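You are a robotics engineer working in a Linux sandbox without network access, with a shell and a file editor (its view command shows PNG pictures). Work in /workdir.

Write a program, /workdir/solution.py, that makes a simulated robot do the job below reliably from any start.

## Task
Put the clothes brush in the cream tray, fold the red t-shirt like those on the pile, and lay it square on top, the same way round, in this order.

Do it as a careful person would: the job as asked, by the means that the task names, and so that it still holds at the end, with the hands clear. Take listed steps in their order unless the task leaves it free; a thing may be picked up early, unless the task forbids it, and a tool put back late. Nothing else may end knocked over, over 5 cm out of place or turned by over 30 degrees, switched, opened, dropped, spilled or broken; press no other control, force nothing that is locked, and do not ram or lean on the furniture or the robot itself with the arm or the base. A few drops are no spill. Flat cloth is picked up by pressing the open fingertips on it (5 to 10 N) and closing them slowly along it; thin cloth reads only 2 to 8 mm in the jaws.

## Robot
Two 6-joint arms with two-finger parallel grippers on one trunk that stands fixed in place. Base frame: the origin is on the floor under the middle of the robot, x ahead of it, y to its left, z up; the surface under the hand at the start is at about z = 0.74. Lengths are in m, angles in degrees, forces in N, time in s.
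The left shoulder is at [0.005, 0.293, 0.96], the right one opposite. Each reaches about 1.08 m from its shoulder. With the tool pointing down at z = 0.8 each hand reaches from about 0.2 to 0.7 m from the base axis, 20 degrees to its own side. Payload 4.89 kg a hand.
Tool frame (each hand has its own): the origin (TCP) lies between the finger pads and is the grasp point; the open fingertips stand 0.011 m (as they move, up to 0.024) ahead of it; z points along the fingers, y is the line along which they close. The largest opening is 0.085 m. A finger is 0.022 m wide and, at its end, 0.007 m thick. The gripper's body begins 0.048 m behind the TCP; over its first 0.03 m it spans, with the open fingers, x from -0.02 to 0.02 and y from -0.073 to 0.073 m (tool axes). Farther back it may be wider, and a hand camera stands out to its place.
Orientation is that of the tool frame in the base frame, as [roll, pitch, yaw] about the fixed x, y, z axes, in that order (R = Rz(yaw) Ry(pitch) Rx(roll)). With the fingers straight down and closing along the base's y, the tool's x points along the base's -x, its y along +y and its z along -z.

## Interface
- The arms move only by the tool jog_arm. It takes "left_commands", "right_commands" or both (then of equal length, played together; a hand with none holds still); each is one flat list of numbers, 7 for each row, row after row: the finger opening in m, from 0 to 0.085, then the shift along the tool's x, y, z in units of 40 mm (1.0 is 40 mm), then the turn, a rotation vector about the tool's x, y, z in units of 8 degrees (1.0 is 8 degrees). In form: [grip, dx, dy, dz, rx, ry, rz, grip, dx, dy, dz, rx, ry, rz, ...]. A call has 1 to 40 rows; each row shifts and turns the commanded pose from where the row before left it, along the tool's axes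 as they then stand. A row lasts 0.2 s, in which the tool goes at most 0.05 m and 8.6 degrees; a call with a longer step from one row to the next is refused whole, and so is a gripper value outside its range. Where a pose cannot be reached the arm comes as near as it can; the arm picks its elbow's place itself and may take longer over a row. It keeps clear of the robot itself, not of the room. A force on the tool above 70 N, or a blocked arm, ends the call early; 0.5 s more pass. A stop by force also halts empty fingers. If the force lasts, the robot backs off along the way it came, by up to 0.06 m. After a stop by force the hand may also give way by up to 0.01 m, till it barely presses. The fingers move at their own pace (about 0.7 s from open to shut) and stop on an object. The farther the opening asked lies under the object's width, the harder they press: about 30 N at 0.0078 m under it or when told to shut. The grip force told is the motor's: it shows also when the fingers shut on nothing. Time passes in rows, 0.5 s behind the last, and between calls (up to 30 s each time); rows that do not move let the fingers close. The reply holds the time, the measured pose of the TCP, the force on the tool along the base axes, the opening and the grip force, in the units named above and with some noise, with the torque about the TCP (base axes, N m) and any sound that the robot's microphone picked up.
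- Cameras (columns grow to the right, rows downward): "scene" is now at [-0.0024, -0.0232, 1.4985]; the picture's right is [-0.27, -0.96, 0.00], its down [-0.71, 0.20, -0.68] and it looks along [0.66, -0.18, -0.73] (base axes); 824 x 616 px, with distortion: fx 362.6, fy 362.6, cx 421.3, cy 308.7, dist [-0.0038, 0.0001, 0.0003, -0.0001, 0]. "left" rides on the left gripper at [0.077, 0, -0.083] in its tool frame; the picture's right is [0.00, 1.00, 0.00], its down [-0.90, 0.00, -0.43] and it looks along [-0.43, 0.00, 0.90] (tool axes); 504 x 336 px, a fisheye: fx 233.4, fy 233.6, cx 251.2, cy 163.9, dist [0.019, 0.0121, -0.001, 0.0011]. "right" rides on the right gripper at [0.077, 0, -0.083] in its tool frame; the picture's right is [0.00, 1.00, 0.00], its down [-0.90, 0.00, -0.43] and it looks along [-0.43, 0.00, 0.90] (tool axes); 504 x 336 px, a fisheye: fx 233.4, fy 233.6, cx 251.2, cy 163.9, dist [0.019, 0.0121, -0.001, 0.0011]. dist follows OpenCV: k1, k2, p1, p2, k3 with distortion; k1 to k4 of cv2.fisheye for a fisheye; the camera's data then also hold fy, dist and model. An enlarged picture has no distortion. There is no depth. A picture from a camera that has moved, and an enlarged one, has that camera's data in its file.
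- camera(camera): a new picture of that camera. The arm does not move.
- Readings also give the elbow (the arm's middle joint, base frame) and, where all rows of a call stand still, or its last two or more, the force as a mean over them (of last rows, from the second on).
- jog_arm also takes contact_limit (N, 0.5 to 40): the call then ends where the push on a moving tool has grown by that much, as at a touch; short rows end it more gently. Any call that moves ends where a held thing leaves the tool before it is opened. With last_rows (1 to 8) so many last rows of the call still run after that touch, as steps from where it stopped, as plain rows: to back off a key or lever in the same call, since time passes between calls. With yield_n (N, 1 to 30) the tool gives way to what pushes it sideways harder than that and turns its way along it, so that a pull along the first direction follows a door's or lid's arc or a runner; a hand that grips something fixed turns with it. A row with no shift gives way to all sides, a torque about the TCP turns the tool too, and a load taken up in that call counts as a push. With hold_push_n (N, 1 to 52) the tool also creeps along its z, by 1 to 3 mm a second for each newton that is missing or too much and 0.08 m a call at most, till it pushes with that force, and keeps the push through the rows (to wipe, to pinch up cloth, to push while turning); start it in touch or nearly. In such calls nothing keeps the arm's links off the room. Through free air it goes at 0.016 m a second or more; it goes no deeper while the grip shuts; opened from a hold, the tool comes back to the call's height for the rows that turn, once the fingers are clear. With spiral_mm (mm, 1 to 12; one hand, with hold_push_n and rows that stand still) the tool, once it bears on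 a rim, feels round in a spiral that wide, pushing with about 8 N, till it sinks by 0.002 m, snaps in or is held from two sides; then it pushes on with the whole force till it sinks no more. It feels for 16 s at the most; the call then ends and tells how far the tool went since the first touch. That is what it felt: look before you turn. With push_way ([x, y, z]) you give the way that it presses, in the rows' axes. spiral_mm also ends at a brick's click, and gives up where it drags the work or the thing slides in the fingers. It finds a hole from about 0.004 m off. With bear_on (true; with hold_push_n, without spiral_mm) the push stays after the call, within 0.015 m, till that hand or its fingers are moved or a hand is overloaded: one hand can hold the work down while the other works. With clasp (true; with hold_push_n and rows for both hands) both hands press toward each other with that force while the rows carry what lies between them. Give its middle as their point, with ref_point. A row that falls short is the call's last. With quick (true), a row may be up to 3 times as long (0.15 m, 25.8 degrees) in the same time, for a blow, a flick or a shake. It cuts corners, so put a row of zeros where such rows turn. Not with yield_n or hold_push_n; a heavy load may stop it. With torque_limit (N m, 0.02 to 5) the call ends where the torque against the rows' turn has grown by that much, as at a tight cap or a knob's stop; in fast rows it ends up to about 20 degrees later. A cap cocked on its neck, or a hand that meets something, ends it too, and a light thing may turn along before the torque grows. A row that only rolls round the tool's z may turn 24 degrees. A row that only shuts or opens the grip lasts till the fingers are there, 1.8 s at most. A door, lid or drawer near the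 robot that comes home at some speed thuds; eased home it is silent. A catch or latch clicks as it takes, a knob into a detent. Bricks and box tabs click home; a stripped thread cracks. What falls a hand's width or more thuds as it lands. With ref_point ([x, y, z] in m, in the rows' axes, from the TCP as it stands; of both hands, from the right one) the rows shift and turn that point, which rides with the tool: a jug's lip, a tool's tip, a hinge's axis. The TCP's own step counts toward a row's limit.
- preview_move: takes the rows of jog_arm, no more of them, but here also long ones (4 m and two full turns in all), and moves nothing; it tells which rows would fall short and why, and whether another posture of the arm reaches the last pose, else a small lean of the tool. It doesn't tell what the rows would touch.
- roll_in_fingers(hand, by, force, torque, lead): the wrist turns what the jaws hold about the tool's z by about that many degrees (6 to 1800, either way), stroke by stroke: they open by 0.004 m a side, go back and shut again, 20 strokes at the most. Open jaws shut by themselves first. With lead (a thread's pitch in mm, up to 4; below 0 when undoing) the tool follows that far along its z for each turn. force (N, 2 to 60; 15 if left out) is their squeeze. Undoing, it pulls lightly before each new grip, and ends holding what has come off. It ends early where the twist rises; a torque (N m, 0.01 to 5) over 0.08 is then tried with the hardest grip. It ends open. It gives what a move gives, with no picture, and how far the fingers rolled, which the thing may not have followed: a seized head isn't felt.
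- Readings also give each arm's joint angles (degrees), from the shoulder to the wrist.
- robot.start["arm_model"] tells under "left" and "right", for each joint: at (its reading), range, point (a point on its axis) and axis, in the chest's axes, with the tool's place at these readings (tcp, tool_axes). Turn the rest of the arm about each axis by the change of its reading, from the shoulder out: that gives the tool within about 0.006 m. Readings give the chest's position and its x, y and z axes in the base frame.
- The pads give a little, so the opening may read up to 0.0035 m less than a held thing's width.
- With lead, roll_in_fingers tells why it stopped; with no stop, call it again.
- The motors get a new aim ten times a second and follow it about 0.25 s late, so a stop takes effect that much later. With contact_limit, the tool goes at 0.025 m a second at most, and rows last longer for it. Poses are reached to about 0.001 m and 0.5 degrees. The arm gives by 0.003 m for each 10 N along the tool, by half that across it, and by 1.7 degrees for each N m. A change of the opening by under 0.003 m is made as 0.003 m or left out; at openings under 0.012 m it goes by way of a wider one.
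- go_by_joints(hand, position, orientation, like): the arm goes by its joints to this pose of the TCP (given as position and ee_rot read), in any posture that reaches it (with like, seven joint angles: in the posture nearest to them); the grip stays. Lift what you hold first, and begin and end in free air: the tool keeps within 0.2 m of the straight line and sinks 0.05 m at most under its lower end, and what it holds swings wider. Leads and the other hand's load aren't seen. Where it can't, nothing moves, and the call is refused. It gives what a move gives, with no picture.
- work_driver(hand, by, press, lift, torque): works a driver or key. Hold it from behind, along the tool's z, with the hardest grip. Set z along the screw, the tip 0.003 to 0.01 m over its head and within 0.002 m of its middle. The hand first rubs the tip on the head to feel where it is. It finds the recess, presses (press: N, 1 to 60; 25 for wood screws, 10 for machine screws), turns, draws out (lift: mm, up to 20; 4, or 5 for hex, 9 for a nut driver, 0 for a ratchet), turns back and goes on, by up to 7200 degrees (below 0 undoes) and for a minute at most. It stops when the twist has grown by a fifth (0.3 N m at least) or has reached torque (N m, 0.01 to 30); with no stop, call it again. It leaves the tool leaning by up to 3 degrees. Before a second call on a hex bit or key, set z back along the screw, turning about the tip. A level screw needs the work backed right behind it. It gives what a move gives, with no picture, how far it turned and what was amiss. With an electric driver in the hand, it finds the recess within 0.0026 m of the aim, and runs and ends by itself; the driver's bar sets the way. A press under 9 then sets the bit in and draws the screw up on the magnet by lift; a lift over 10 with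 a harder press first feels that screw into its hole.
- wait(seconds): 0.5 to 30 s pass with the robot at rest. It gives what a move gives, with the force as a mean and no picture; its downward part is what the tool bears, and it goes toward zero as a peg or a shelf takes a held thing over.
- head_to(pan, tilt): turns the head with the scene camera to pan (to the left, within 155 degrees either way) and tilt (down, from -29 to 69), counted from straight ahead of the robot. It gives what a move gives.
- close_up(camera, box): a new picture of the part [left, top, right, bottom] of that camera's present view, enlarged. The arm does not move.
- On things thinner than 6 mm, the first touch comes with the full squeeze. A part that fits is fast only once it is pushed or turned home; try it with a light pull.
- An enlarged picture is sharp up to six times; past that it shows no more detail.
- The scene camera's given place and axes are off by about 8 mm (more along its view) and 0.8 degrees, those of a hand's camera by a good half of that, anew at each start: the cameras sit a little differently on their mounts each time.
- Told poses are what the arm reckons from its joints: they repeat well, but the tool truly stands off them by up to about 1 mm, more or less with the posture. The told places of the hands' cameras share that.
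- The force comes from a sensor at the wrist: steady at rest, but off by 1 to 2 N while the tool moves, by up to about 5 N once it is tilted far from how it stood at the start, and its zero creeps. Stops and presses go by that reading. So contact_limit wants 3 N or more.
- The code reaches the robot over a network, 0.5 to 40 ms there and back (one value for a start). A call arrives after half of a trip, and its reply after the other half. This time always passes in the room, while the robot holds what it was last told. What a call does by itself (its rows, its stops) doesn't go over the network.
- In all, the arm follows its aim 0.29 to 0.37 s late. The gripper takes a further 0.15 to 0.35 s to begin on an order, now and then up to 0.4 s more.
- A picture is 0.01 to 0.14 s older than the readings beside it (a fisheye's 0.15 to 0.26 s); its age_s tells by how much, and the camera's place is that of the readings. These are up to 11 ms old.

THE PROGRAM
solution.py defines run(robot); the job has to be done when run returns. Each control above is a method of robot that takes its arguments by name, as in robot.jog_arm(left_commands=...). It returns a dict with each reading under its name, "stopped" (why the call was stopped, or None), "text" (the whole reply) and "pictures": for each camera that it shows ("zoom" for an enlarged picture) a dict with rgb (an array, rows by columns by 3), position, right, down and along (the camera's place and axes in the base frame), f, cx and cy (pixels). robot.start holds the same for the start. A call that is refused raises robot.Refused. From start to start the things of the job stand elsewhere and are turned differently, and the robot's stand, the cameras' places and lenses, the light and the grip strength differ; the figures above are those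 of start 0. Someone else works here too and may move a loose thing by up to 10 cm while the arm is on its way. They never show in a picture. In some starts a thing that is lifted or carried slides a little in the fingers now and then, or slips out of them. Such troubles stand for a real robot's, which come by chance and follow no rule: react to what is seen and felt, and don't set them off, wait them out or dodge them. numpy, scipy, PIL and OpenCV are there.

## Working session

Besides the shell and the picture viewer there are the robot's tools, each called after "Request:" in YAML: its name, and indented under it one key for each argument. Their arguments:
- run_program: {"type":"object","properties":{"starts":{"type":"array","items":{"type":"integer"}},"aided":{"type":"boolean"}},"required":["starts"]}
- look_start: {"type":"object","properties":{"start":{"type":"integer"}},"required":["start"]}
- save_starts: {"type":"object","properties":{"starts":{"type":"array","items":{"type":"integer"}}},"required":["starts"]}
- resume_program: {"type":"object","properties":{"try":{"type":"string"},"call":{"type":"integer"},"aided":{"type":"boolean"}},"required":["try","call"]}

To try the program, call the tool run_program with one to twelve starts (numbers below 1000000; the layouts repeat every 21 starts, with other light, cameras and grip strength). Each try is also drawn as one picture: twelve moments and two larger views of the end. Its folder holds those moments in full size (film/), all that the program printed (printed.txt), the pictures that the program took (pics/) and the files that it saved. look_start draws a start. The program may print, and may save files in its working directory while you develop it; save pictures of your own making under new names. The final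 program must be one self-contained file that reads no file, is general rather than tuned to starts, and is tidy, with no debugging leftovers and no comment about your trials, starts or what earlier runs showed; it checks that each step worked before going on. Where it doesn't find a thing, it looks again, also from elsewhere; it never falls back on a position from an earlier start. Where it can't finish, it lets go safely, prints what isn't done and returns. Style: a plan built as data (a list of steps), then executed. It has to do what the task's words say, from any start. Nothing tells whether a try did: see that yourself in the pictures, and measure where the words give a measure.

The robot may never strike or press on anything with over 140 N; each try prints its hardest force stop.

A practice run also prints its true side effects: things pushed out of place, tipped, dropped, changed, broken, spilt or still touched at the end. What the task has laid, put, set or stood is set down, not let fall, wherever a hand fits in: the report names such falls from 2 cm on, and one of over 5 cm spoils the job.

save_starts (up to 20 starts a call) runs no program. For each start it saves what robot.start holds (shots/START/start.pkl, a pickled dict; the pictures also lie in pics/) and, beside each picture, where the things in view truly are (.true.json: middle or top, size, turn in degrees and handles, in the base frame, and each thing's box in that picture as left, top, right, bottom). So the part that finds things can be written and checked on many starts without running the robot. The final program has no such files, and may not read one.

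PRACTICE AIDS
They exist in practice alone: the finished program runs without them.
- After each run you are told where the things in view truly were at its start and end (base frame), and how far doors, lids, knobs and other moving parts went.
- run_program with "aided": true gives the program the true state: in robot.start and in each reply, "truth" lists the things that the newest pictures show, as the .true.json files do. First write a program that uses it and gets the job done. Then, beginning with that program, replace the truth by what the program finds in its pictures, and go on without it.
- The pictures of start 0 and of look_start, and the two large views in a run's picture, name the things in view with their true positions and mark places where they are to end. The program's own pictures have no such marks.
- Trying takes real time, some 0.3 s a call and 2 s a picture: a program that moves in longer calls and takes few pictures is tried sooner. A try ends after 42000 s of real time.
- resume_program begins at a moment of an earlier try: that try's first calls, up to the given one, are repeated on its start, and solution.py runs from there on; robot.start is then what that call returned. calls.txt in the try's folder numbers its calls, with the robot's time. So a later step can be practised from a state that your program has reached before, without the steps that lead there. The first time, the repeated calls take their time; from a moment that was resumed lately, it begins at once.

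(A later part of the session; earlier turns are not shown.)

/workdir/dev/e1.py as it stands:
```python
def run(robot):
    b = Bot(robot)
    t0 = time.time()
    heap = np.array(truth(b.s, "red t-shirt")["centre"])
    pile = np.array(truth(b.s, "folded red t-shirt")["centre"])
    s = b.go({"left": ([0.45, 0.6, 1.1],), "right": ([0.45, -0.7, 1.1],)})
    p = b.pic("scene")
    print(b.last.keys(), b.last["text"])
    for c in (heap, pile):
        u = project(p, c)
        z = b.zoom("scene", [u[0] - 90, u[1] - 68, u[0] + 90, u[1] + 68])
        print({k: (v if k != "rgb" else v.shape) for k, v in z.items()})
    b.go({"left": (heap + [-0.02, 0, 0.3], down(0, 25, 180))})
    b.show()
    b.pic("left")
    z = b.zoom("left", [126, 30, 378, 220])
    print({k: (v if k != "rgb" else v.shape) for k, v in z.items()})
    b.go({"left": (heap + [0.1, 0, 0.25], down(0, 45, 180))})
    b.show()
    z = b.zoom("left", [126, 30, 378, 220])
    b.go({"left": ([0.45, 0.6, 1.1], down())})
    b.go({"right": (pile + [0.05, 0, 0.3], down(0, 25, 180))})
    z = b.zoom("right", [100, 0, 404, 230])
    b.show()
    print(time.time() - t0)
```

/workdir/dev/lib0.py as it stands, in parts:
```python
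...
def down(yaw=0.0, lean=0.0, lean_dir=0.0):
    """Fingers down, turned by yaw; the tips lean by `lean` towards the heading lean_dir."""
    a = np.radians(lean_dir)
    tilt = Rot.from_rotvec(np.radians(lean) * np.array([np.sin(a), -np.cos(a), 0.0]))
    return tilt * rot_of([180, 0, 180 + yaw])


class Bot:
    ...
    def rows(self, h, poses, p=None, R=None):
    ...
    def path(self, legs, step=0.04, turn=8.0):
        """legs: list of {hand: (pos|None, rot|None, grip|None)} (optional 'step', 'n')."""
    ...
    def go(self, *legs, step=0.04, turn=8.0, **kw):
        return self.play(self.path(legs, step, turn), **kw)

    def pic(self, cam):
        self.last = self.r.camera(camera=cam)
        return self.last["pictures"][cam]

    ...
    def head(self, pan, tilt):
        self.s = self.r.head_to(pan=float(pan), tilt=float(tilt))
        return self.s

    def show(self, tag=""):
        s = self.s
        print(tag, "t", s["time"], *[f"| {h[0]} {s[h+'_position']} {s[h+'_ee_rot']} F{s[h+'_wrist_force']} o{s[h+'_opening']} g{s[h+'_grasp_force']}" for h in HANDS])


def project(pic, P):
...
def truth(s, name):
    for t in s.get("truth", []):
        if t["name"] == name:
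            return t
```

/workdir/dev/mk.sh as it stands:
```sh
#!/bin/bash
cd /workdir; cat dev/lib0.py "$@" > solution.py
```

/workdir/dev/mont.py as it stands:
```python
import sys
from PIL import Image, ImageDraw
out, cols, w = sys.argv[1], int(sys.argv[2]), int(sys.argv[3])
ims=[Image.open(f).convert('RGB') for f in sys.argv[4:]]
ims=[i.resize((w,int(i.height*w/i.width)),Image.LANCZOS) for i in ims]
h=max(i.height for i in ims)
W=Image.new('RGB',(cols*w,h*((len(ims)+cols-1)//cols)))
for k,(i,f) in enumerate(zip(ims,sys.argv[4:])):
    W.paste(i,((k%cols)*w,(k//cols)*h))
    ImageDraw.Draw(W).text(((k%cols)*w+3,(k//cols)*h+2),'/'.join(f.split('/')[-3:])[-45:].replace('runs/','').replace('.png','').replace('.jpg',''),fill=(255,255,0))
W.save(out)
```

View /workdir/pics/m.png

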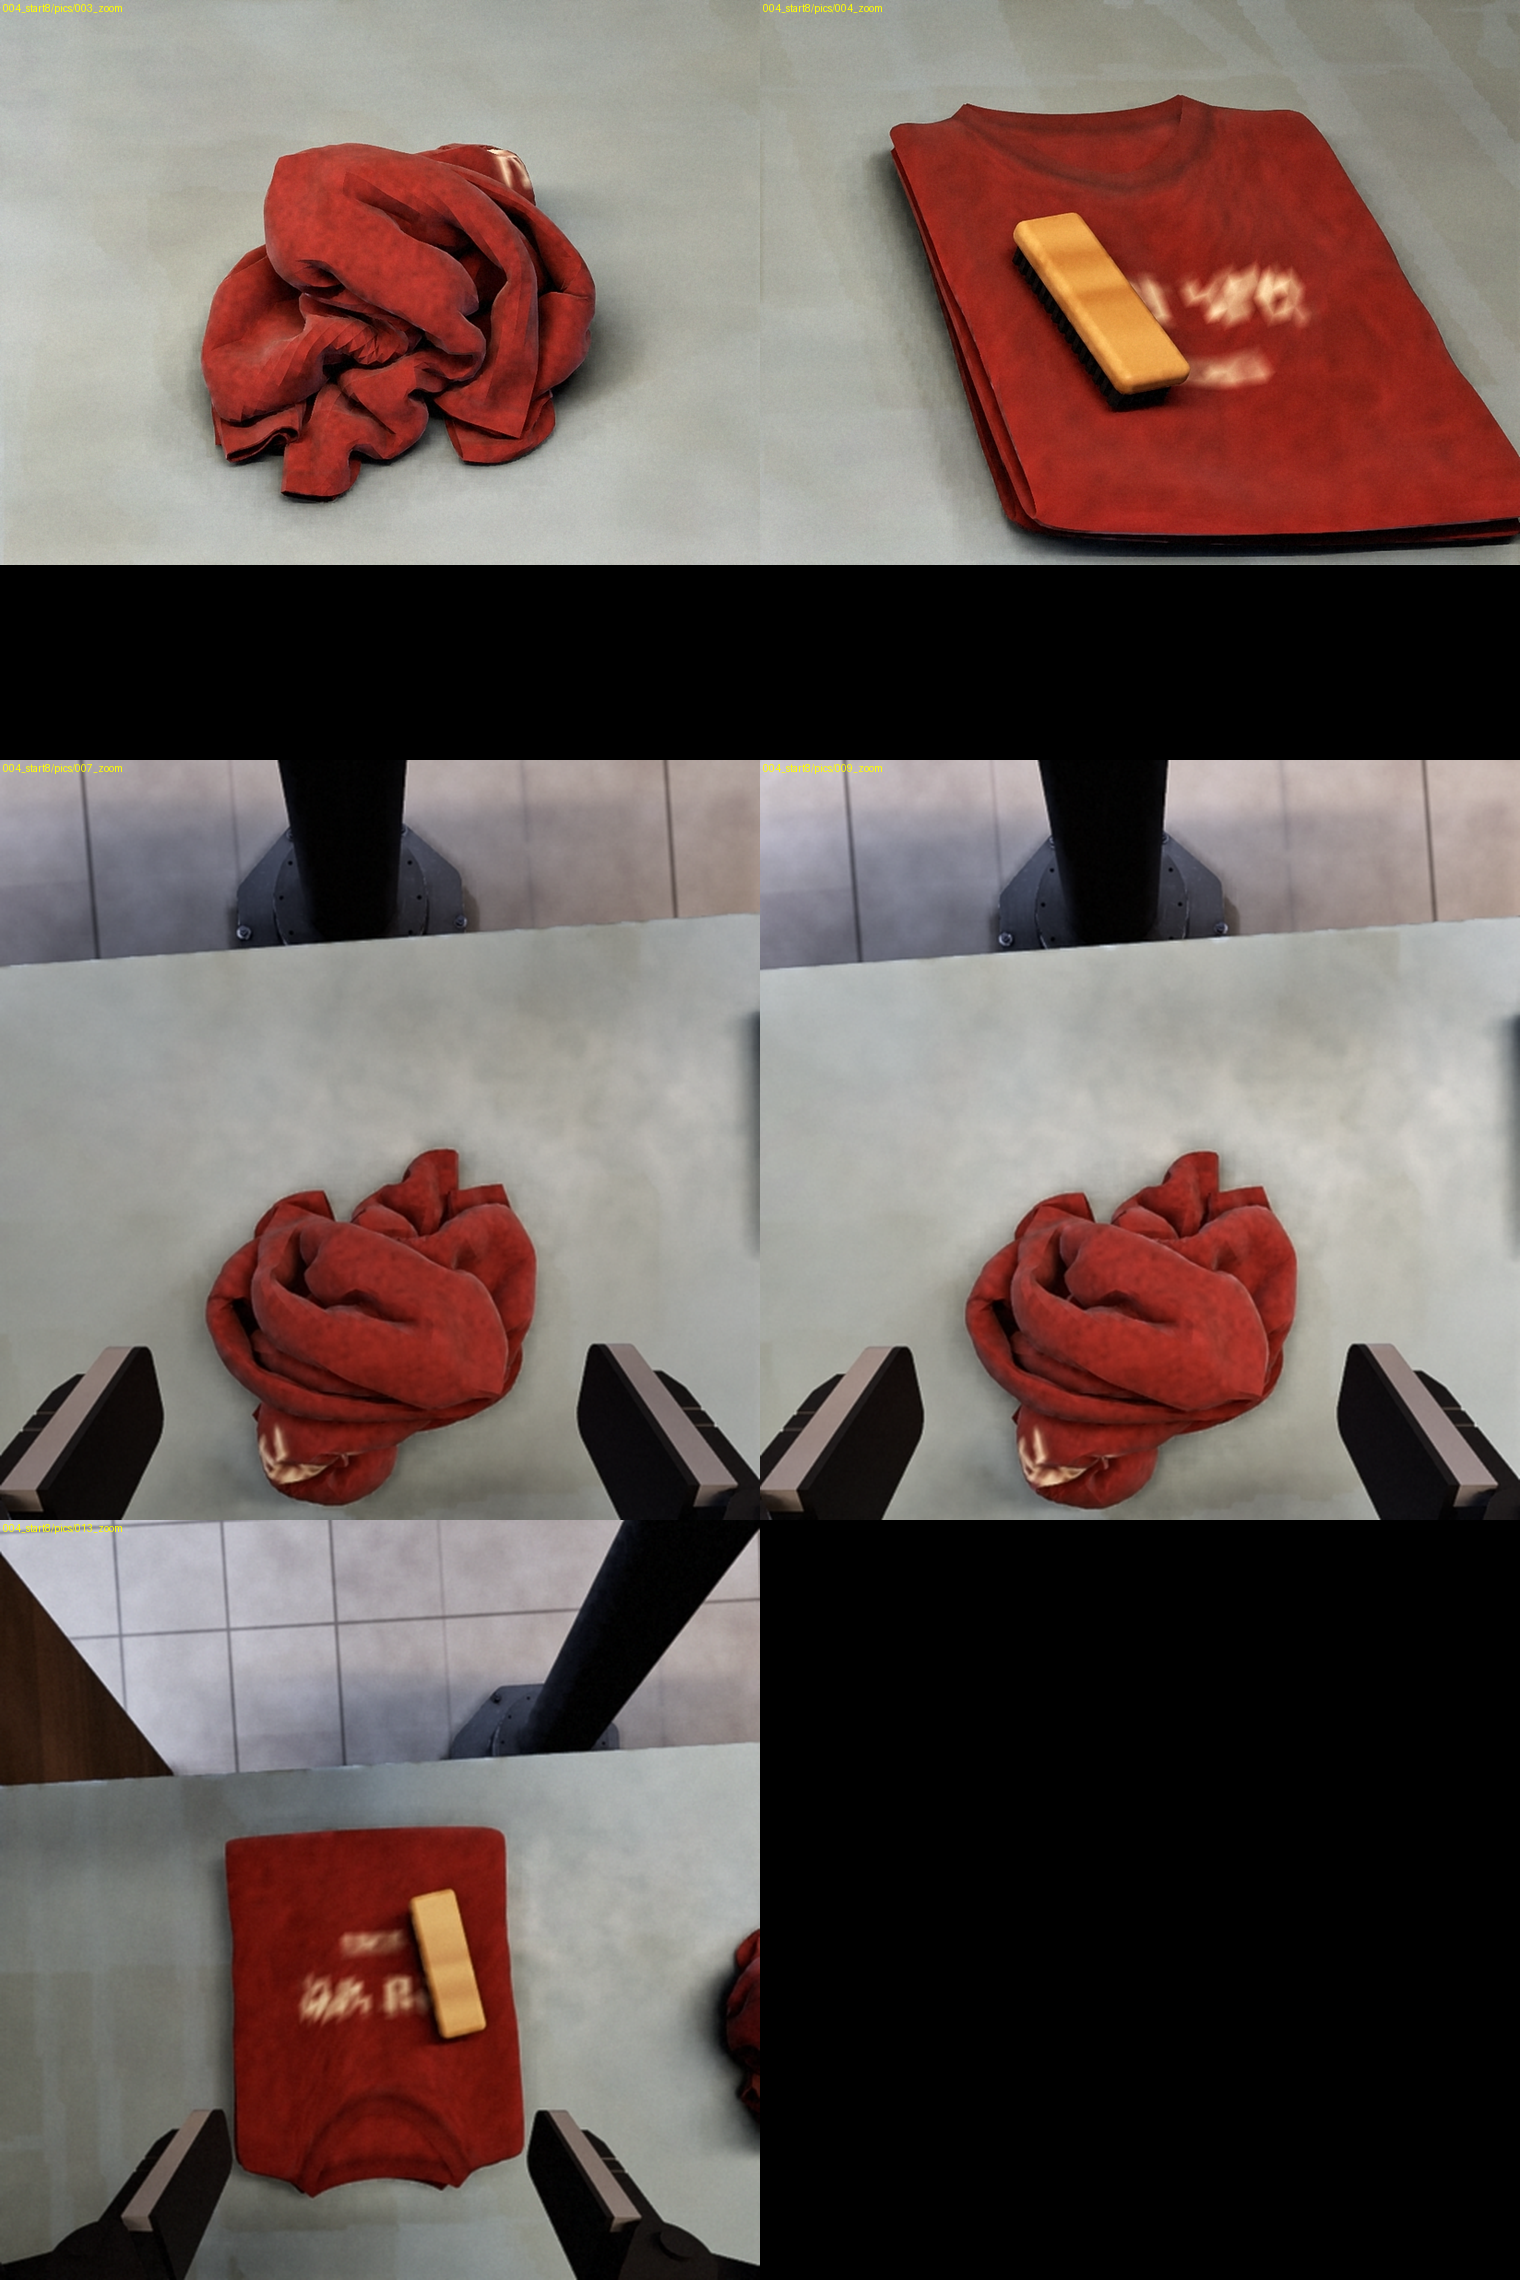

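```bash
cd /workdir; cat >> dev/lib0.py <<'EOF'


def ik(h, p, R):
    """Joint angles (deg) q1,q2,q4,q5,q6,q7 of the elbow-up posture and the stretch of the arm, or None."""
    sg = 1.0 if h == "left" else -1.0
    M = np.diag([1, sg, 1.0])
    p = M @ np.asarray(p, float)
    z = M @ R.apply([0, 0, 1.0])
    x = M @ R.apply([1.0, 0, 0])
    w = p - 0.242 * z - [0.06, 0.42, 0.96]
    r = np.hypot(w[0], w[1])
    if r < 0.15:
        return None
    phi = np.arctan2(w[1], w[0]) + np.arcsin(0.134 / r)
    f = np.array([np.cos(phi), np.sin(phi), 0])
    n = np.array([-np.sin(phi), np.cos(phi), 0])
    a5 = np.cross(z, n)
    if np.linalg.norm(a5) < 1e-6:
        return None
    a5 /= np.linalg.norm(a5)
    w1 = w - 0.1 * a5
    u, v = w1 @ f, w1[2]
    d = np.hypot(u, v)
    c = (d * d - 0.425 ** 2 - 0.392 ** 2) / (2 * 0.425 * 0.392)
    if abs(c) > 1:
        return None
    q4 = np.arccos(c)
    q2 = np.arctan2(u, v) - np.arctan2(0.392 * np.sin(q4), 0.425 + 0.392 * np.cos(q4))
    q5 = q2 + q4 + np.arctan2(a5[2], a5 @ f)
    q6 = np.arccos(-z @ n)
    q7 = np.arctan2(np.cross(a5, -x) @ -z, -x @ a5)
    return np.degrees([-phi, q2, q4, q5, q6, q7]), d
EOF
python3 - <<'EOF'
import sys; sys.path.insert(0,'dev')
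from lib0 import *
print(ik('left',[0.5572, 0.058, 1.0737],down()), ik('right',[0.5065, -0.4712, 1.0479],down()))
for lean in (0,20,35,50,70,90):
  for z in (0.75,1.0,1.3,1.5,1.7):
    o=[]
    for y in (-0.4,-0.2,0,0.2,0.4,0.6):
        xs=[x for x in np.arange(0.1,1.4,0.01) if (r:=ik('left',[x,y,z],down(0,lean,0))) and r[1]<0.80]
        o.append(round(max(xs),2) if xs else None)
    print(lean,z,[None if v is None else float(v) for v in o])
EOF
cat > dev/e2.py <<'EOF'

def run(robot):
    b = Bot(robot)
    t0 = time.time()
    def rep(tag):
        b.show(tag + " real %.0f" % (time.time() - t0))
        t = truth(b.last, "red t-shirt") if hasattr(b, "last") else None
        print("    ", t and {k: t[k] for k in t if k in ("centre", "own_corners", "neck", "lies_open", "top_z")})
    heap = np.array(truth(b.s, "red t-shirt")["centre"])
    b.go({"left": ([heap[0], heap[1], 0.95],), "right": ([0.45, -0.7, 1.1],)})
    rep("over")
    b.go({"left": ([heap[0], heap[1], 0.83],), "step": 0.02}, {"left": (None, None, 0.0), "n": 5})
    rep("shut")
    b.go({"left": ([heap[0], heap[1], 1.1],)})
    b.pic("scene")
    rep("lift")
    b.go({"left": ([0.6, 0.05, 1.5], down(0, 60, 0))})
    b.head(0, 25)
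    b.pic("scene")
    rep("high")
    b.s = robot.wait(seconds=2)
    b.pic("scene")
    rep("waited")
EOF
dev/mk.sh dev/e2.py
```

```text
(array([23.47305576, 15.28258867, 82.67536366, 97.95795233, 90.        ,
       23.47305576]), np.float64(0.6138151459999616)) (array([-23.88852458,  -7.04040157, 110.59826589, 103.55786432,
        90.        , -23.88852458]), np.float64(0.4659021384584961))
0 0.75 [0.45, 0.72, 0.86, 0.94, 0.96, 0.95]
0 1.0 [0.31, 0.65, 0.8, 0.89, 0.91, 0.9]
0 1.3 [None, 0.29, 0.57, 0.68, 0.72, 0.69]
0 1.5 [None, None, None, 0.26, 0.35, 0.3]
0 1.7 [None, None, None, None, None, None]
20 0.75 [0.53, 0.8, 0.94, 1.01, 1.04, 1.02]
20 1.0 [0.42, 0.75, 0.9, 0.98, 1.01, 0.99]
20 1.3 [None, 0.45, 0.7, 0.81, 0.84, 0.82]
20 1.5 [None, None, None, 0.51, 0.57, 0.51]
20 1.7 [None, None, None, None, None, None]
35 0.75 [0.57, 0.84, 0.98, 1.06, 1.08, 1.07]
35 1.0 [0.51, 0.81, 0.96, 1.04, 1.07, 1.05]
35 1.3 [None, 0.58, 0.79, 0.89, 0.93, 0.9]
35 1.5 [None, None, 0.48, 0.66, 0.71, 0.67]
35 1.7 [None, None, None, None, None, None]
50 0.75 [0.58, 0.85, 1.0, 1.08, 1.1, 1.09]
50 1.0 [0.57, 0.85, 1.0, 1.08, 1.11, 1.09]
50 1.3 [None, 0.68, 0.87, 0.97, 1.0, 0.98]
50 1.5 [None, None, 0.65, 0.78, 0.83, 0.8]
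50 1.7 [None, None, None, None, None, None]
70 0.75 [0.51, 0.82, 0.98, 1.07, 1.1, 1.08]
70 1.0 [0.57, 0.87, 1.02, 1.1, 1.13, 1.11]
70 1.3 [None, 0.76, 0.94, 1.03, 1.06, 1.04]
70 1.5 [None, 0.51, 0.78, 0.89, 0.93, 0.91]
70 1.7 [None, None, None, 0.6, 0.67, 0.63]
90 0.75 [None, 0.72, 0.92, 1.01, 1.05, 1.02]
90 1.0 [None, 0.82, 0.99, 1.08, 1.11, 1.09]
90 1.3 [None, 0.76, 0.95, 1.04, 1.07, 1.05]
90 1.5 [None, 0.58, 0.83, 0.94, 0.98, 0.95]
90 1.7 [None, None, 0.57, 0.74, 0.79, 0.76]
```

Request:
run_program:
  starts: [8]
  aided: true

```text
start 8: the program ran to its end; ended at 17 s after 9 calls; force stops 0; side effects: staff tee is still touched; picture: runs/005_start8/film.png
truly, at the start (base frame, m): clothes brush middle [0.658, -0.372, 0.794], turned -76.0 degrees; staff tray top [0.553, 0.391, 0.744], turned -86.0 degrees; red t-shirt middle [0.704, 0.03, 0.781], its own corners (two of the hem, then the upper outer ends) [[0.578, 0.097, 0.742], [0.707, 0.048, 0.741], [0.606, -0.031, 0.743], [0.649, 0.12, 0.741]], the middle of its top edge [0.841, -0.003, 0.749], 13% lying open; folded red t-shirt middle [0.702, -0.436, 0.769], turned -87.0 degrees; folded red t-shirt middle [0.72, -0.444, 0.749], turned -89.0 degrees; cream tray middle [0.553, 0.391, 0.751], turned -86.0 degrees
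truly, at the end (base frame, m): clothes brush middle [0.658, -0.372, 0.794], turned -76.0 degrees; staff tray top [0.553, 0.391, 0.744], turned -86.0 degrees; red t-shirt middle [0.638, 0.051, 1.282], its own corners (two of the hem, then the upper outer ends) [[0.536, 0.027, 1.152], [0.659, 0.069, 1.341], [0.624, 0.003, 1.201], [0.611, 0.069, 0.986]], the middle of its top edge [0.692, -0.029, 1.113], 8% lying open
over real 2 t 3.1 | l [0.7036, 0.0299, 0.9492] [179.9, -0.1, -180.0] F[-0.3, -0.2, -0.5] o0.0852 g0.0 | r [0.4496, -0.7007, 1.1017] [179.9, 0.1, 179.9] F[0.6, 0.7, 0.2] o0.0852 g0.1
     None
shut real 65 t 8.3 | l [0.7039, 0.0299, 0.8308] [-179.9, -0.1, -180.0] F[0.3, -0.5, 0.5] o0.0079 g21.1 | r [0.4502, -0.7003, 1.1014] [-180.0, 0.0, 179.9] F[0.1, 0.5, 0.2] o0.0852 g0.1
     None
lift real 98 t 10.4 | l [0.7033, 0.0302, 1.0999] [-179.9, -0.1, -180.0] F[0.2, -0.1, -1.4] o0.0077 g20.3 | r [0.4503, -0.7003, 1.1014] [-180.0, 0.0, 179.9] F[0.6, 0.3, -0.1] o0.0852 g0.0
     {'centre': [0.711, 0.038, 0.885], 'top_z': 1.121, 'own_corners': [[0.592, 0.018, 0.782], [0.721, 0.033, 0.908], [0.716, -0.045, 0.771], [0.649, 0.12, 0.741]], 'lies_open': 0.11, 'neck': [0.842, -0.005, 0.75]}
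high real 151 t 14.5 | l [0.5996, 0.0492, 1.5003] [179.9, 60.0, 179.9] F[-4.1, 0.3, -2.5] o0.0077 g20.2 | r [0.4502, -0.7003, 1.1014] [-180.0, 0.0, 179.9] F[0.4, 0.3, -0.1] o0.0852 g0.0
     {'centre': [0.637, 0.052, 1.282], 'top_z': 1.54, 'own_corners': [[0.536, 0.028, 1.152], [0.659, 0.07, 1.341], [0.624, 0.003, 1.201], [0.61, 0.068, 0.987]], 'lies_open': 0.08, 'neck': [0.694, -0.028, 1.113]}
waited real 180 t 17.1 | l [0.5996, 0.0492, 1.5003] [179.9, 60.0, 179.9] F[-4.0, 0.4, -2.8] o0.0077 g20.2 | r [0.4502, -0.7003, 1.1014] [-180.0, 0.0, 179.9] F[0.7, 0.5, 0.3] o0.0852 g0.0
     {'centre': [0.638, 0.051, 1.282], 'top_z': 1.54, 'own_corners': [[0.536, 0.027, 1.152], [0.659, 0.069, 1.341], [0.624, 0.003, 1.201], [0.611, 0.069, 0.986]], 'lies_open': 0.08, 'neck': [0.692, -0.029, 1.113]}
```

```bash
cd /workdir; ls runs/005_start8/pics; python3 dev/mont.py pics/m.png 2 700 runs/005_start8/pics/00[1-9]*scene.png runs/005_start8/film/11*
```

```text
000_left.json
000_left.png
000_right.json
000_right.png
000_scene.json
000_scene.png
005_scene.json
005_scene.png
008_scene.json
008_scene.png
010_scene.json
010_scene.png
```

View /workdir/pics/m.png

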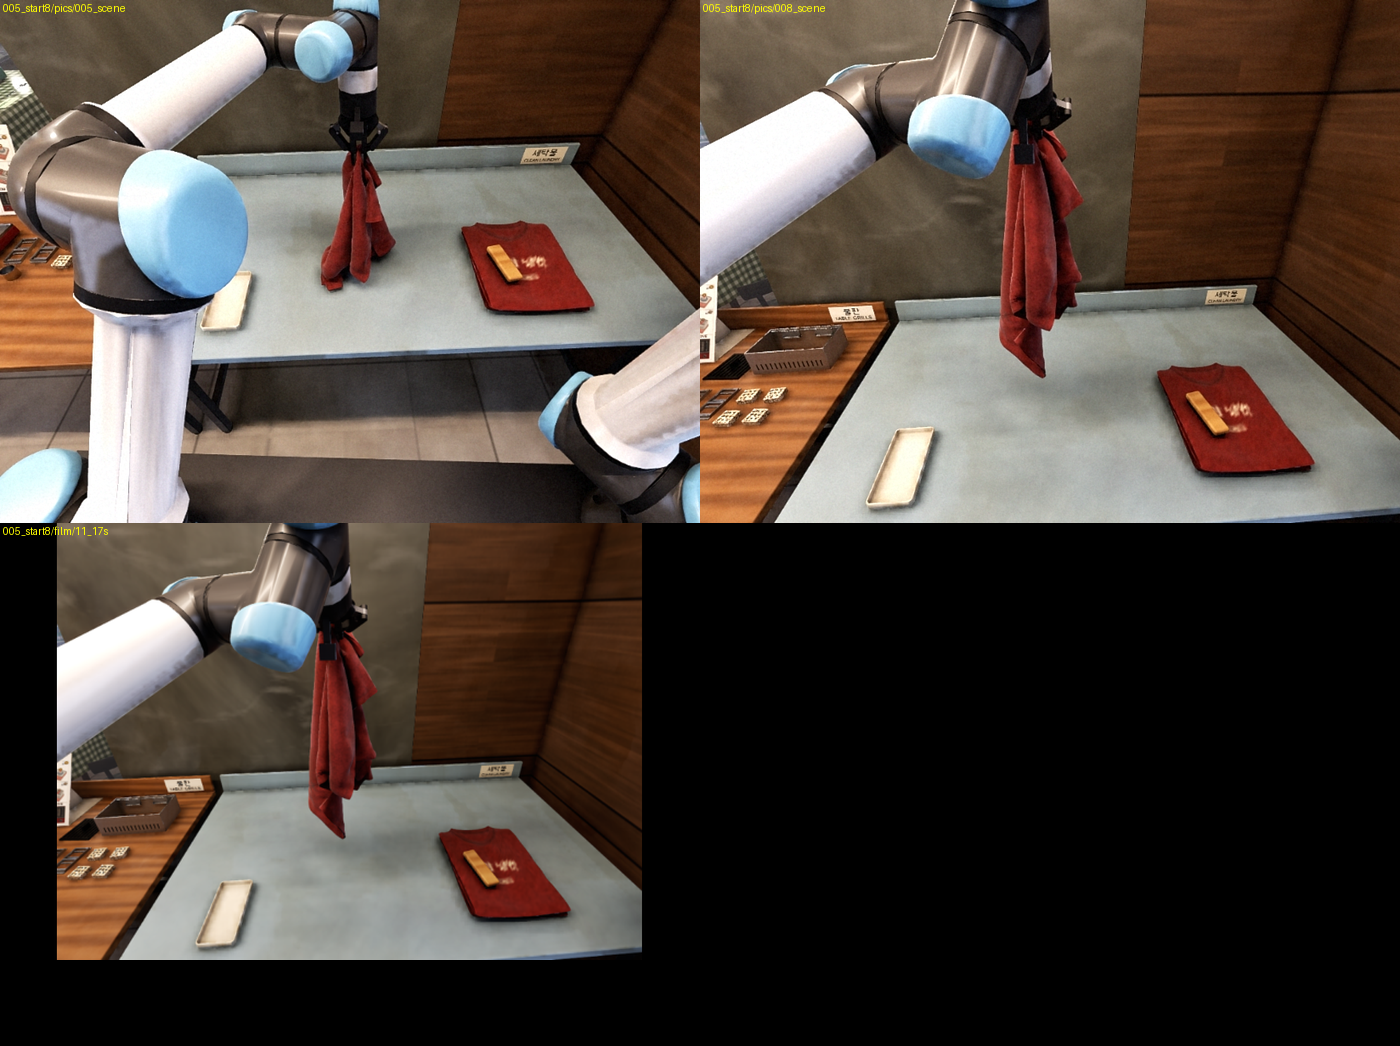

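```bash
cd /workdir; cat >> dev/lib0.py <<'EOF'


def plan_view(pic, z, x0=0.2, x1=1.4, y0=-1.0, y1=1.0, res=0.002):
    """Top view: rows run towards the robot (-x), columns to the right (-y)."""
    xs = np.arange(x1, x0, -res)
    ys = np.arange(y1, y0, -res)
    X, Y = np.meshgrid(xs, ys, indexing="ij")
    uv = project(pic, np.stack([X, Y, np.full_like(X, z)], -1)).astype(np.float32)
    return cv2.remap(np.ascontiguousarray(pic["rgb"]), uv[..., 0], uv[..., 1], cv2.INTER_LINEAR)
EOF
python3 - <<'EOF'
import sys,pickle,json; sys.path.insert(0,'dev')
from lib0 import *
ims=[]
for i in range(20):
    s=pickle.load(open(f'shots/{i}/start.pkl','rb'))
    res=0.006
    v=plan_view(s['pictures']['scene'],0.74,-0.2,1.5,-1.3,1.1,res)
    px=lambda p:(int((1.1-p[1])/res),int((1.5-p[0])/res))
    for y,c in((0.42,(0,255,0)),(-0.42,(255,255,0))):
        cv2.circle(v,px((0.06,y)),int(1.03/res),c,1); cv2.circle(v,px((0.06,y)),3,c,-1)
    cv2.putText(v,str(i),(5,20),0,0.7,(255,255,255),2)
    ims.append(v)
W=np.vstack([np.hstack(ims[k:k+4]) for k in range(0,20,4)])
cv2.imwrite('pics/m.png',W[...,::-1])
EOF
```

```text
(no output)
```

View /workdir/pics/m.png

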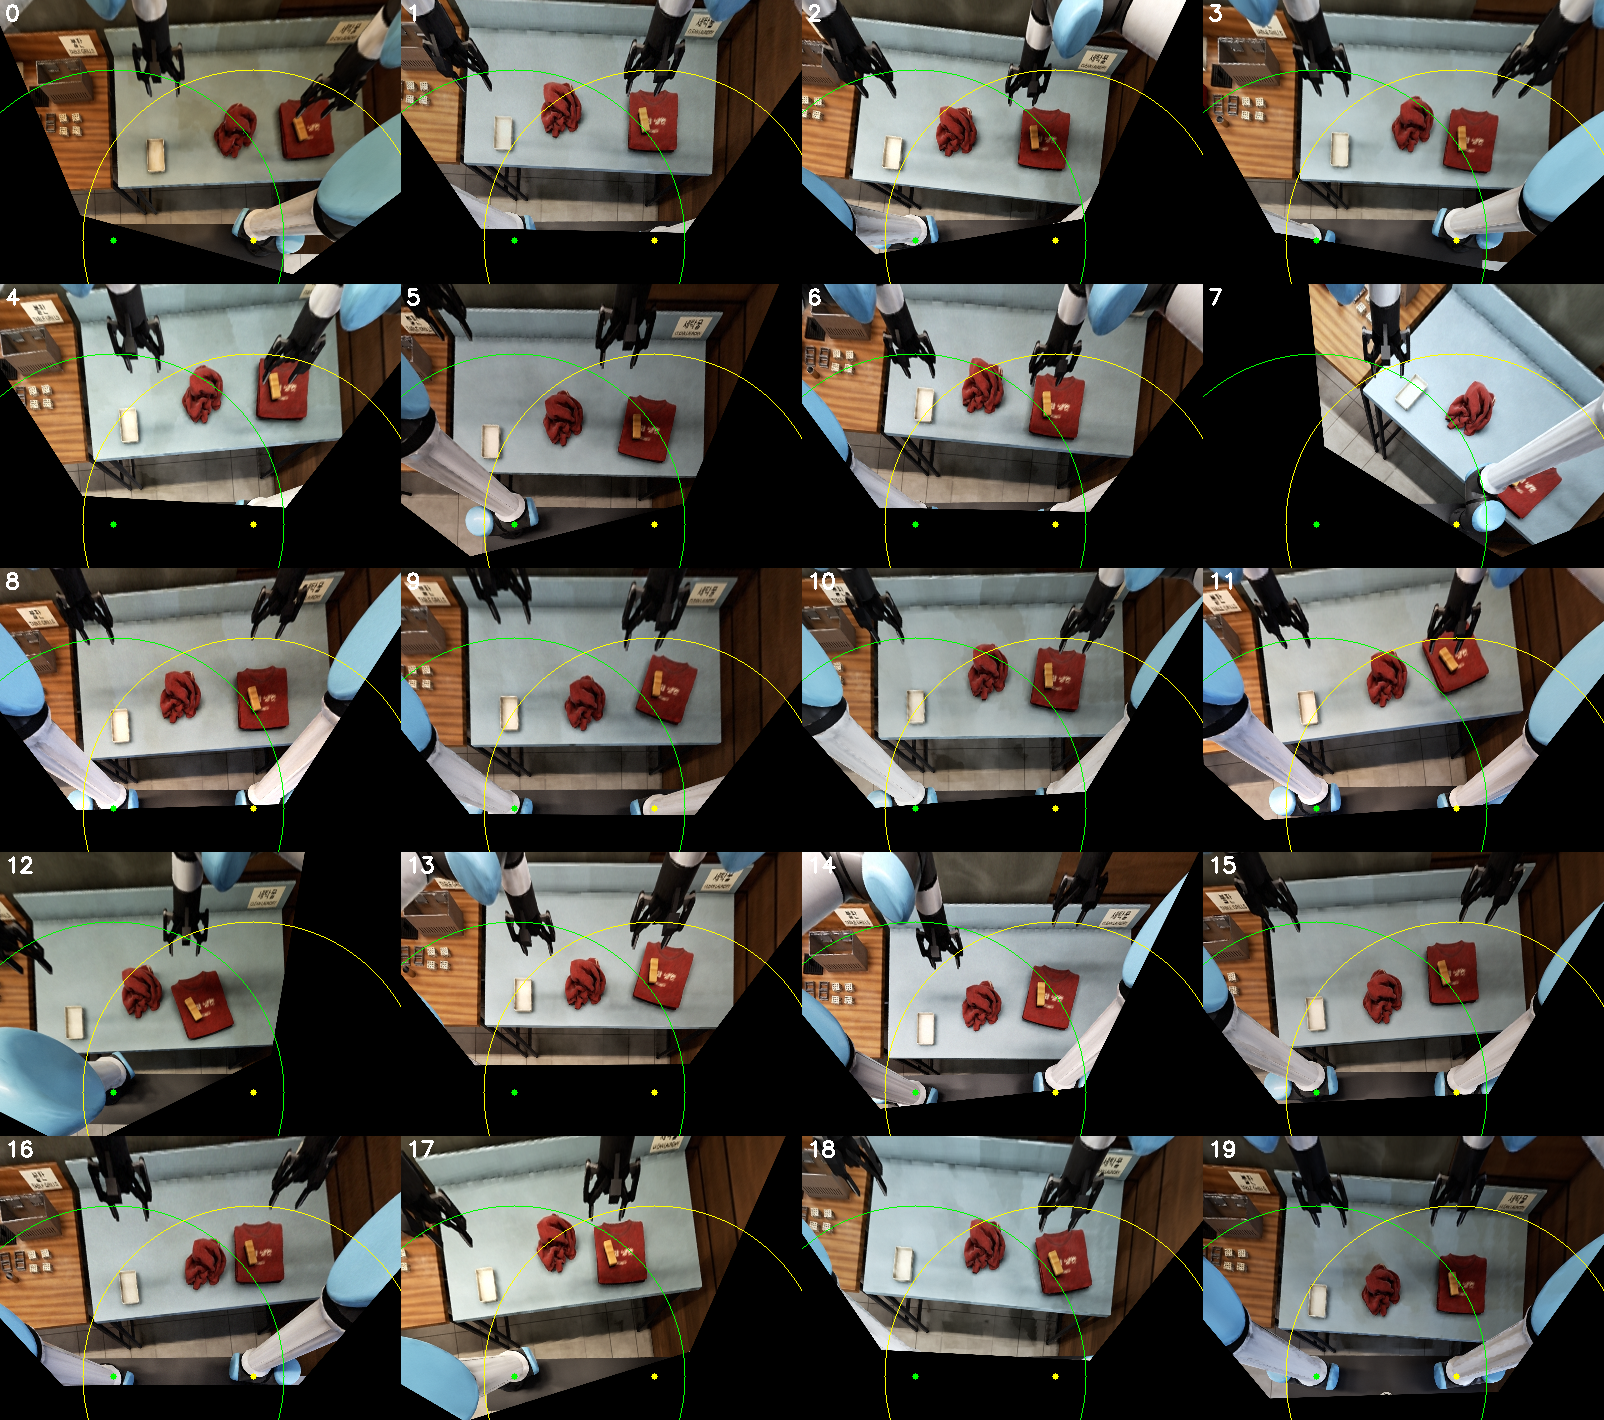

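```bash
cd /workdir
python3 - <<'EOF'
import sys,pickle,json; sys.path.insert(0,'dev')
from lib0 import *
def red(rgb):
    f=cv2.GaussianBlur(rgb.astype(np.float32),(0,0),0.8)+4
    r,g,b=f[...,0],f[...,1],f[...,2]
    return np.log(r/g),np.log(g/b),r
ims=[]
for i in (0,1,7,9,12,14,15,19):
    s=pickle.load(open(f'shots/{i}/start.pkl','rb'))
    for cam in ('scene','right'):
        rgb=s['pictures'][cam]['rgb']
        a,c,r=red(rgb)
        T={t['name']:t for t in json.load(open(f'shots/{i}/pics/000_{cam}.true.json'))['things']}
        if 'red t-shirt' in T:
            l,t,rr,bb=[max(0,v) for v in T['red t-shirt']['box']]
            A,C=a[t:bb,l:rr],c[t:bb,l:rr]
            m=A>0.6
            if m.sum()>50: print(i,cam,'shirt rg',np.percentile(A[m],[5,50,95]).round(2),'gb',np.percentile(C[m],[5,50,95]).round(2),'table',np.median(A[~m]).round(2),np.median(C[~m]).round(2), end=' ')
        if cam=='scene':
            W=(slice(20,100),slice(700,800)); print('wall',np.median(a[W]).round(2),np.median(c[W]).round(2),end='')
            m=(a-1.2*np.maximum(c,0)>0.5)
            v=rgb.copy(); v[m]=(0,255,0); ims.append(cv2.resize(v,(412,308)))
        print()
cv2.imwrite('pics/m.png',np.vstack([np.hstack(ims[:4]),np.hstack(ims[4:])])[...,::-1])
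EOF
```

```text
0 scene shirt rg [0.83 1.24 1.6 ] gb [0.12 0.34 0.51] table 0.04 0.19 wall 0.65 0.98
0 right shirt rg [0.78 1.19 1.52] gb [0.04 0.23 0.41] table 0.02 0.09 
1 scene shirt rg [0.72 1.03 1.45] gb [0.06 0.16 0.24] table -0.05 0.02 wall 0.51 0.66
1 right shirt rg [0.69 0.99 1.38] gb [0.08 0.14 0.22] table 0.04 0.0 
7 scene shirt rg [0.67 0.93 1.34] gb [-0.    0.05  0.1 ] table -0.1 -0.05 wall 0.41 0.51
7 right shirt rg [0.62 0.88 1.2 ] gb [-0.07  0.06  0.14] table 0.09 0.02 
9 scene shirt rg [0.8  1.18 1.54] gb [0.03 0.14 0.24] table -0.05 0.01 wall 0.56 0.71
9 right shirt rg [0.81 1.18 1.5 ] gb [0.05 0.15 0.24] table -0.06 -0.01 
12 scene shirt rg [0.81 1.16 1.52] gb [0.17 0.27 0.39] table -0.05 0.08 wall 0.55 0.8
12 right shirt rg [0.71 1.11 1.49] gb [0.11 0.22 0.32] table -0.09 0.04 
14 scene shirt rg [0.78 1.07 1.4 ] gb [0.05 0.12 0.18] table -0.03 -0.02 wall 0.11 0.05
14 right shirt rg [0.68 1.1  1.53] gb [0.03 0.1  0.18] table -0.07 -0.03 
15 scene shirt rg [0.78 1.13 1.49] gb [0.05 0.16 0.24] table -0.03 0.02 wall 0.22 0.15
15 right shirt rg [0.72 1.11 1.54] gb [0.06 0.14 0.23] table -0.02 0.0 
19 scene shirt rg [0.78 1.18 1.51] gb [-0.03  0.12  0.23] table -0.07 0.0 wall 0.66 0.71
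19 right shirt rg [0.78 1.21 1.59] gb [-0.04  0.13  0.28] table -0.04 0.0 
```

View /workdir/pics/m.png

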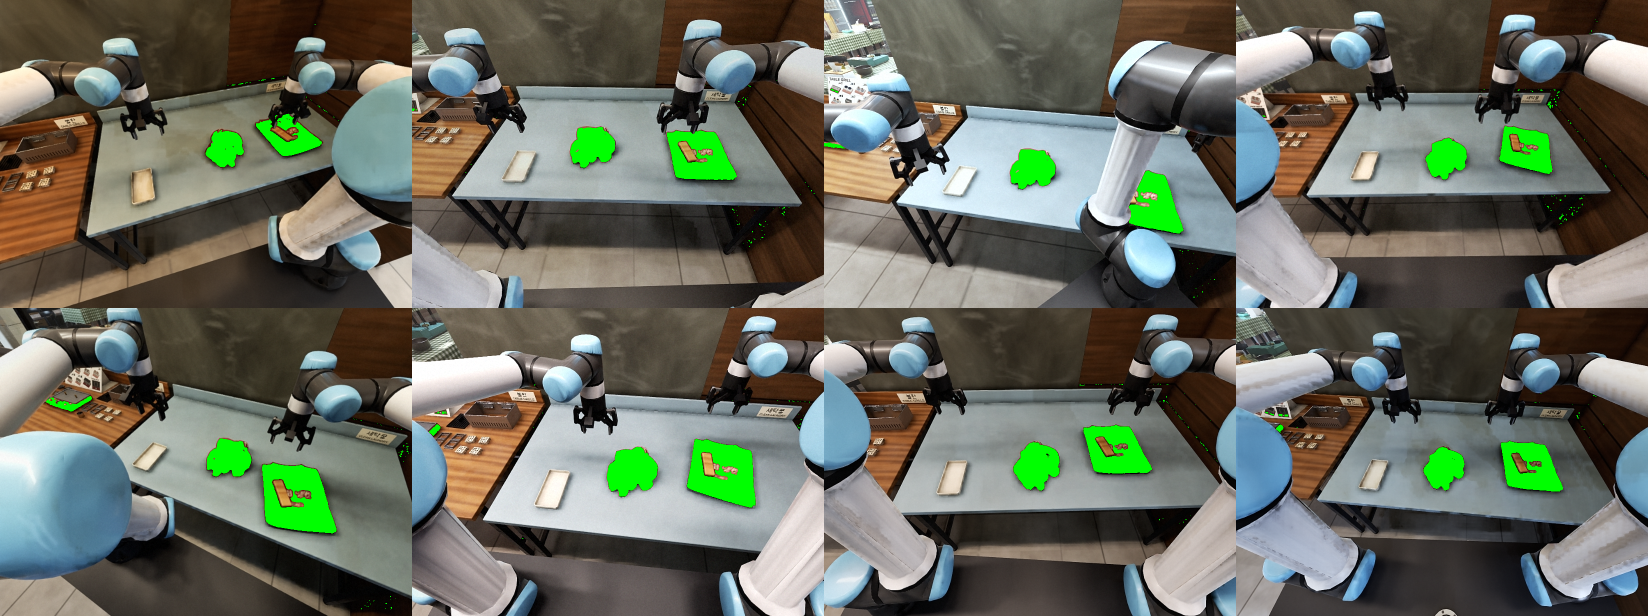

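```bash
cd /workdir; cat > dev/e3.py <<'EOF'

def run(robot):
    b = Bot(robot)
    t0 = time.time()
    h = "left"
    P = np.array([0.5, 0.22, 0.79])
    b.go({h: ([0.5, 0.22, 1.0],)}, {h: (P,)})
    for g in (0.085, 0.06, 0.045, 0.03, 0.015, 0.0):
        b.go({h: ([0.5, 0.22, 0.775], None, g), "n": 4})
        b.go({h: ([0.5, 0.22, 0.74],), "step": 0.004}, contact_limit=5)
        s = b.s
        print(g, s["time"], s["left_position"], s["left_wrist_force"], s["left_opening"], s["stopped"])
        s = b.s = robot.wait(seconds=0.5)
        print("    ", s["time"], s["left_position"], s["left_wrist_force"], s["left_opening"])
    # does the commanded pose persist?
    b.go({h: ([0.5, 0.22, 0.775], None, 0.05), "n": 4})
    b.go({h: ([0.5, 0.22, 0.759], None, 0.05), "n": 2})
    for k in range(3):
        b.s = s = robot.jog_arm(left_commands=[0.05, 0, 0, 0, 0, 0, 0])
        print("zero rows", s["time"], s["left_position"], s["left_wrist_force"])
    for g0 in (0.085, 0.05):
        b.go({h: ([0.5, 0.22, 0.775], None, g0), "n": 4})
        b.go({h: ([0.5, 0.22, 0.756 if g0 > 0.06 else 0.766], None, g0), "n": 2})
        print("t", b.s["time"])
        b.go({h: (None, None, g0), "n": 3}, hold_push_n=7)
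        print(b.s["time"], b.s["left_position"], b.s["left_wrist_force"], b.s["left_opening"])
        b.go({h: (None, None, 0.0), "n": 8, "ramp": True}, hold_push_n=7)
        print(b.s["time"], b.s["left_position"], b.s["left_wrist_force"], b.s["left_opening"], b.s["left_grasp_force"])
    print(b.s["text"])
    b.go({h: ([0.5, 0.22, 0.9], None, 0.085)})
    print(robot.preview_move(left_commands=b.rows(h, [([1.2, 0.2, 0.9], down(), 0.08)])))
    print(robot.preview_move(left_commands=b.rows(h, [([0.6, 0.2, 0.9], down(), 0.08)])))
    print(time.time() - t0)
EOF
dev/mk.sh dev/e3.py
```

```text
(no output)
```

Request:
run_program:
  starts: [8]

```text
start 8: the program ran to its end; ended at 52 s after 35 calls; force stops 0; side effects: none; picture: runs/006_start8/film.png
truly, at the start (base frame, m): clothes brush middle [0.658, -0.372, 0.794], turned -76.0 degrees; staff tray top [0.553, 0.391, 0.744], turned -86.0 degrees; red t-shirt middle [0.704, 0.03, 0.781], its own corners (two of the hem, then the upper outer ends) [[0.578, 0.097, 0.742], [0.707, 0.048, 0.741], [0.606, -0.031, 0.743], [0.649, 0.12, 0.741]], the middle of its top edge [0.841, -0.003, 0.749], 13% lying open; folded red t-shirt middle [0.702, -0.436, 0.769], turned -87.0 degrees; folded red t-shirt middle [0.72, -0.444, 0.749], turned -89.0 degrees; cream tray middle [0.553, 0.391, 0.751], turned -86.0 degrees
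truly, at the end (base frame, m): clothes brush middle [0.658, -0.372, 0.794], turned -76.0 degrees; staff tray top [0.553, 0.391, 0.744], turned -86.0 degrees; red t-shirt middle [0.704, 0.03, 0.781], its own corners (two of the hem, then the upper outer ends) [[0.578, 0.097, 0.742], [0.707, 0.048, 0.741], [0.606, -0.031, 0.743], [0.649, 0.12, 0.741]], the middle of its top edge [0.841, -0.003, 0.749], 13% lying open; cream tray middle [0.553, 0.391, 0.751], turned -86.0 degrees; folded red t-shirt middle [0.702, -0.436, 0.769], turned -87.0 degrees; folded red t-shirt middle [0.72, -0.444, 0.749], turned -89.0 degrees
ng as the tool got
     24.2 [0.5002, 0.22, 0.7639] [0.1, -0.2, 0.2] 0.0149
STOPPED stopped in row 5 (left hand): the force on the tool changed by as much as was asked; the commanded pose now lies on the row's line, as far along as the tool got
0.0 27.2 [0.5002, 0.2201, 0.7636] [0.6, -1.3, 1.0] 0.0 stopped in row 5 (left hand): the force on the tool changed by as much as was asked; the commanded pose now lies on the row's line, as far along as the tool got
     28.2 [0.5001, 0.2201, 0.7636] [0.5, -0.9, 0.1] 0.0
zero rows 31.6 [0.4996, 0.2198, 0.7608] [-1.5, 0.0, 4.9]
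zero rows 32.4 [0.4996, 0.2198, 0.7608] [-1.3, -0.4, 4.8]
zero rows 33.2 [0.4996, 0.2198, 0.7608] [-1.2, -0.5, 4.7]
t 35.7
37.0 [0.4999, 0.2201, 0.7505] [0.1, 0.0, 2.6] 0.0852
42.0 [0.5001, 0.2196, 0.7636] [-1.0, -0.4, 6.2] 0.0 20.0
t 44.5
45.7 [0.4996, 0.2201, 0.7607] [-0.2, -0.2, 3.2] 0.0497
STOPPED stopped in row 7 (left hand): the held thing left the tool; the commanded pose is now the measured one
50.2 [0.4999, 0.2198, 0.764] [0.3, -0.1, 1.8] 0.0055 0.0
time: 50.2
left_position: [0.4999, 0.2198, 0.764]
left_ee_rot: [-180.0, -0.1, 180.0]
left_wrist_force: [0.3, -0.1, 1.8]
left_mean force: [-1.78, -0.1, 8.07]
left_moment: [0.06, 0.07, 0.0]
left_opening: 0.0055
left_grasp_force: 0.0
left_joint angles: [8.4, 24.0, 0.0, 126.7, 150.7, 90.0, 8.4]
left_elbow: [0.2299, 0.3878, 1.348]
right_position: [0.6978, -0.2974, 1.0188]
right_ee_rot: [-180.0, 0.0, 179.9]
right_wrist_force: [-0.3, 0.5, -0.1]
right_mean force: [-0.15, -0.02, -0.19]
right_moment: [-0.07, -0.05, 0.02]
right_opening: 0.0852
right_grasp_force: 0.1
right_joint angles: [-1.0, 21.4, 0.0, 82.5, 103.9, 90.0, -1.0]
right_elbow: [0.2149, -0.416, 1.3561]
left joints allow a turn about the tool's z of: [180.0, -160.0]
chest position: [0.0002, -0.0, 0.9599]
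chest axes: [[1.0, 0.0, 0.0], [0.0, 1.0, 0.0], [0.0, 0.0, 1.0]]
head pan, tilt: [1.7, 47.2]
stopped in row 7 (left hand): the held thing left the tool; the commanded pose is now the measured one
{'stopped': None, 'text': 'left hand would fall short: row 1 (row 1: joint 3 at its end (1 is at the shoulder); short by 0.259 m and 0.0 degrees; no clear posture reaches the last pose from here)', 'left hand would fall short': 'row 1 (row 1: joint 3 at its end (1 is at the shoulder); short by 0.259 m and 0.0 degrees; no clear posture reaches the last pose from here)', 'pictures': {}}
{'stopped': None, 'text': 'every row is in reach', 'every row is in reach': '', 'pictures': {}}
38.34179186820984
```

```bash
cd /workdir; grep -v STOPPED runs/006_start8/printed.txt | cut -c1-90 | head -14
```

```text
0.085 6.8 [0.5004, 0.2203, 0.7506] [0.3, -0.2, 0.7] 0.0852 stopped in row 9 (left hand): t
     7.8 [0.5004, 0.2203, 0.7506] [0.0, -0.1, 0.5] 0.0852
0.06 11.0 [0.4999, 0.2196, 0.7585] [0.3, -0.1, 0.1] 0.0605 stopped in row 6 (left hand): t
     12.0 [0.4999, 0.2196, 0.7585] [-0.2, 0.1, 0.3] 0.0605
0.045 15.1 [0.4997, 0.2199, 0.7613] [-0.2, -0.7, 1.4] 0.0449 stopped in row 6 (left hand):
     16.1 [0.4997, 0.22, 0.7613] [-0.3, -0.1, 0.3] 0.0449
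0.03 19.2 [0.5003, 0.2202, 0.7634] [0.7, -0.4, 0.4] 0.0295 stopped in row 5 (left hand): t
     20.2 [0.5003, 0.2202, 0.7634] [0.4, 0.3, -0.2] 0.03
0.015 23.2 [0.5002, 0.22, 0.7639] [0.5, -0.4, 0.6] 0.0149 stopped in row 5 (left hand): th
     24.2 [0.5002, 0.22, 0.7639] [0.1, -0.2, 0.2] 0.0149
0.0 27.2 [0.5002, 0.2201, 0.7636] [0.6, -1.3, 1.0] 0.0 stopped in row 5 (left hand): the f
     28.2 [0.5001, 0.2201, 0.7636] [0.5, -0.9, 0.1] 0.0
zero rows 31.6 [0.4996, 0.2198, 0.7608] [-1.5, 0.0, 4.9]
zero rows 32.4 [0.4996, 0.2198, 0.7608] [-1.3, -0.4, 4.8]
```

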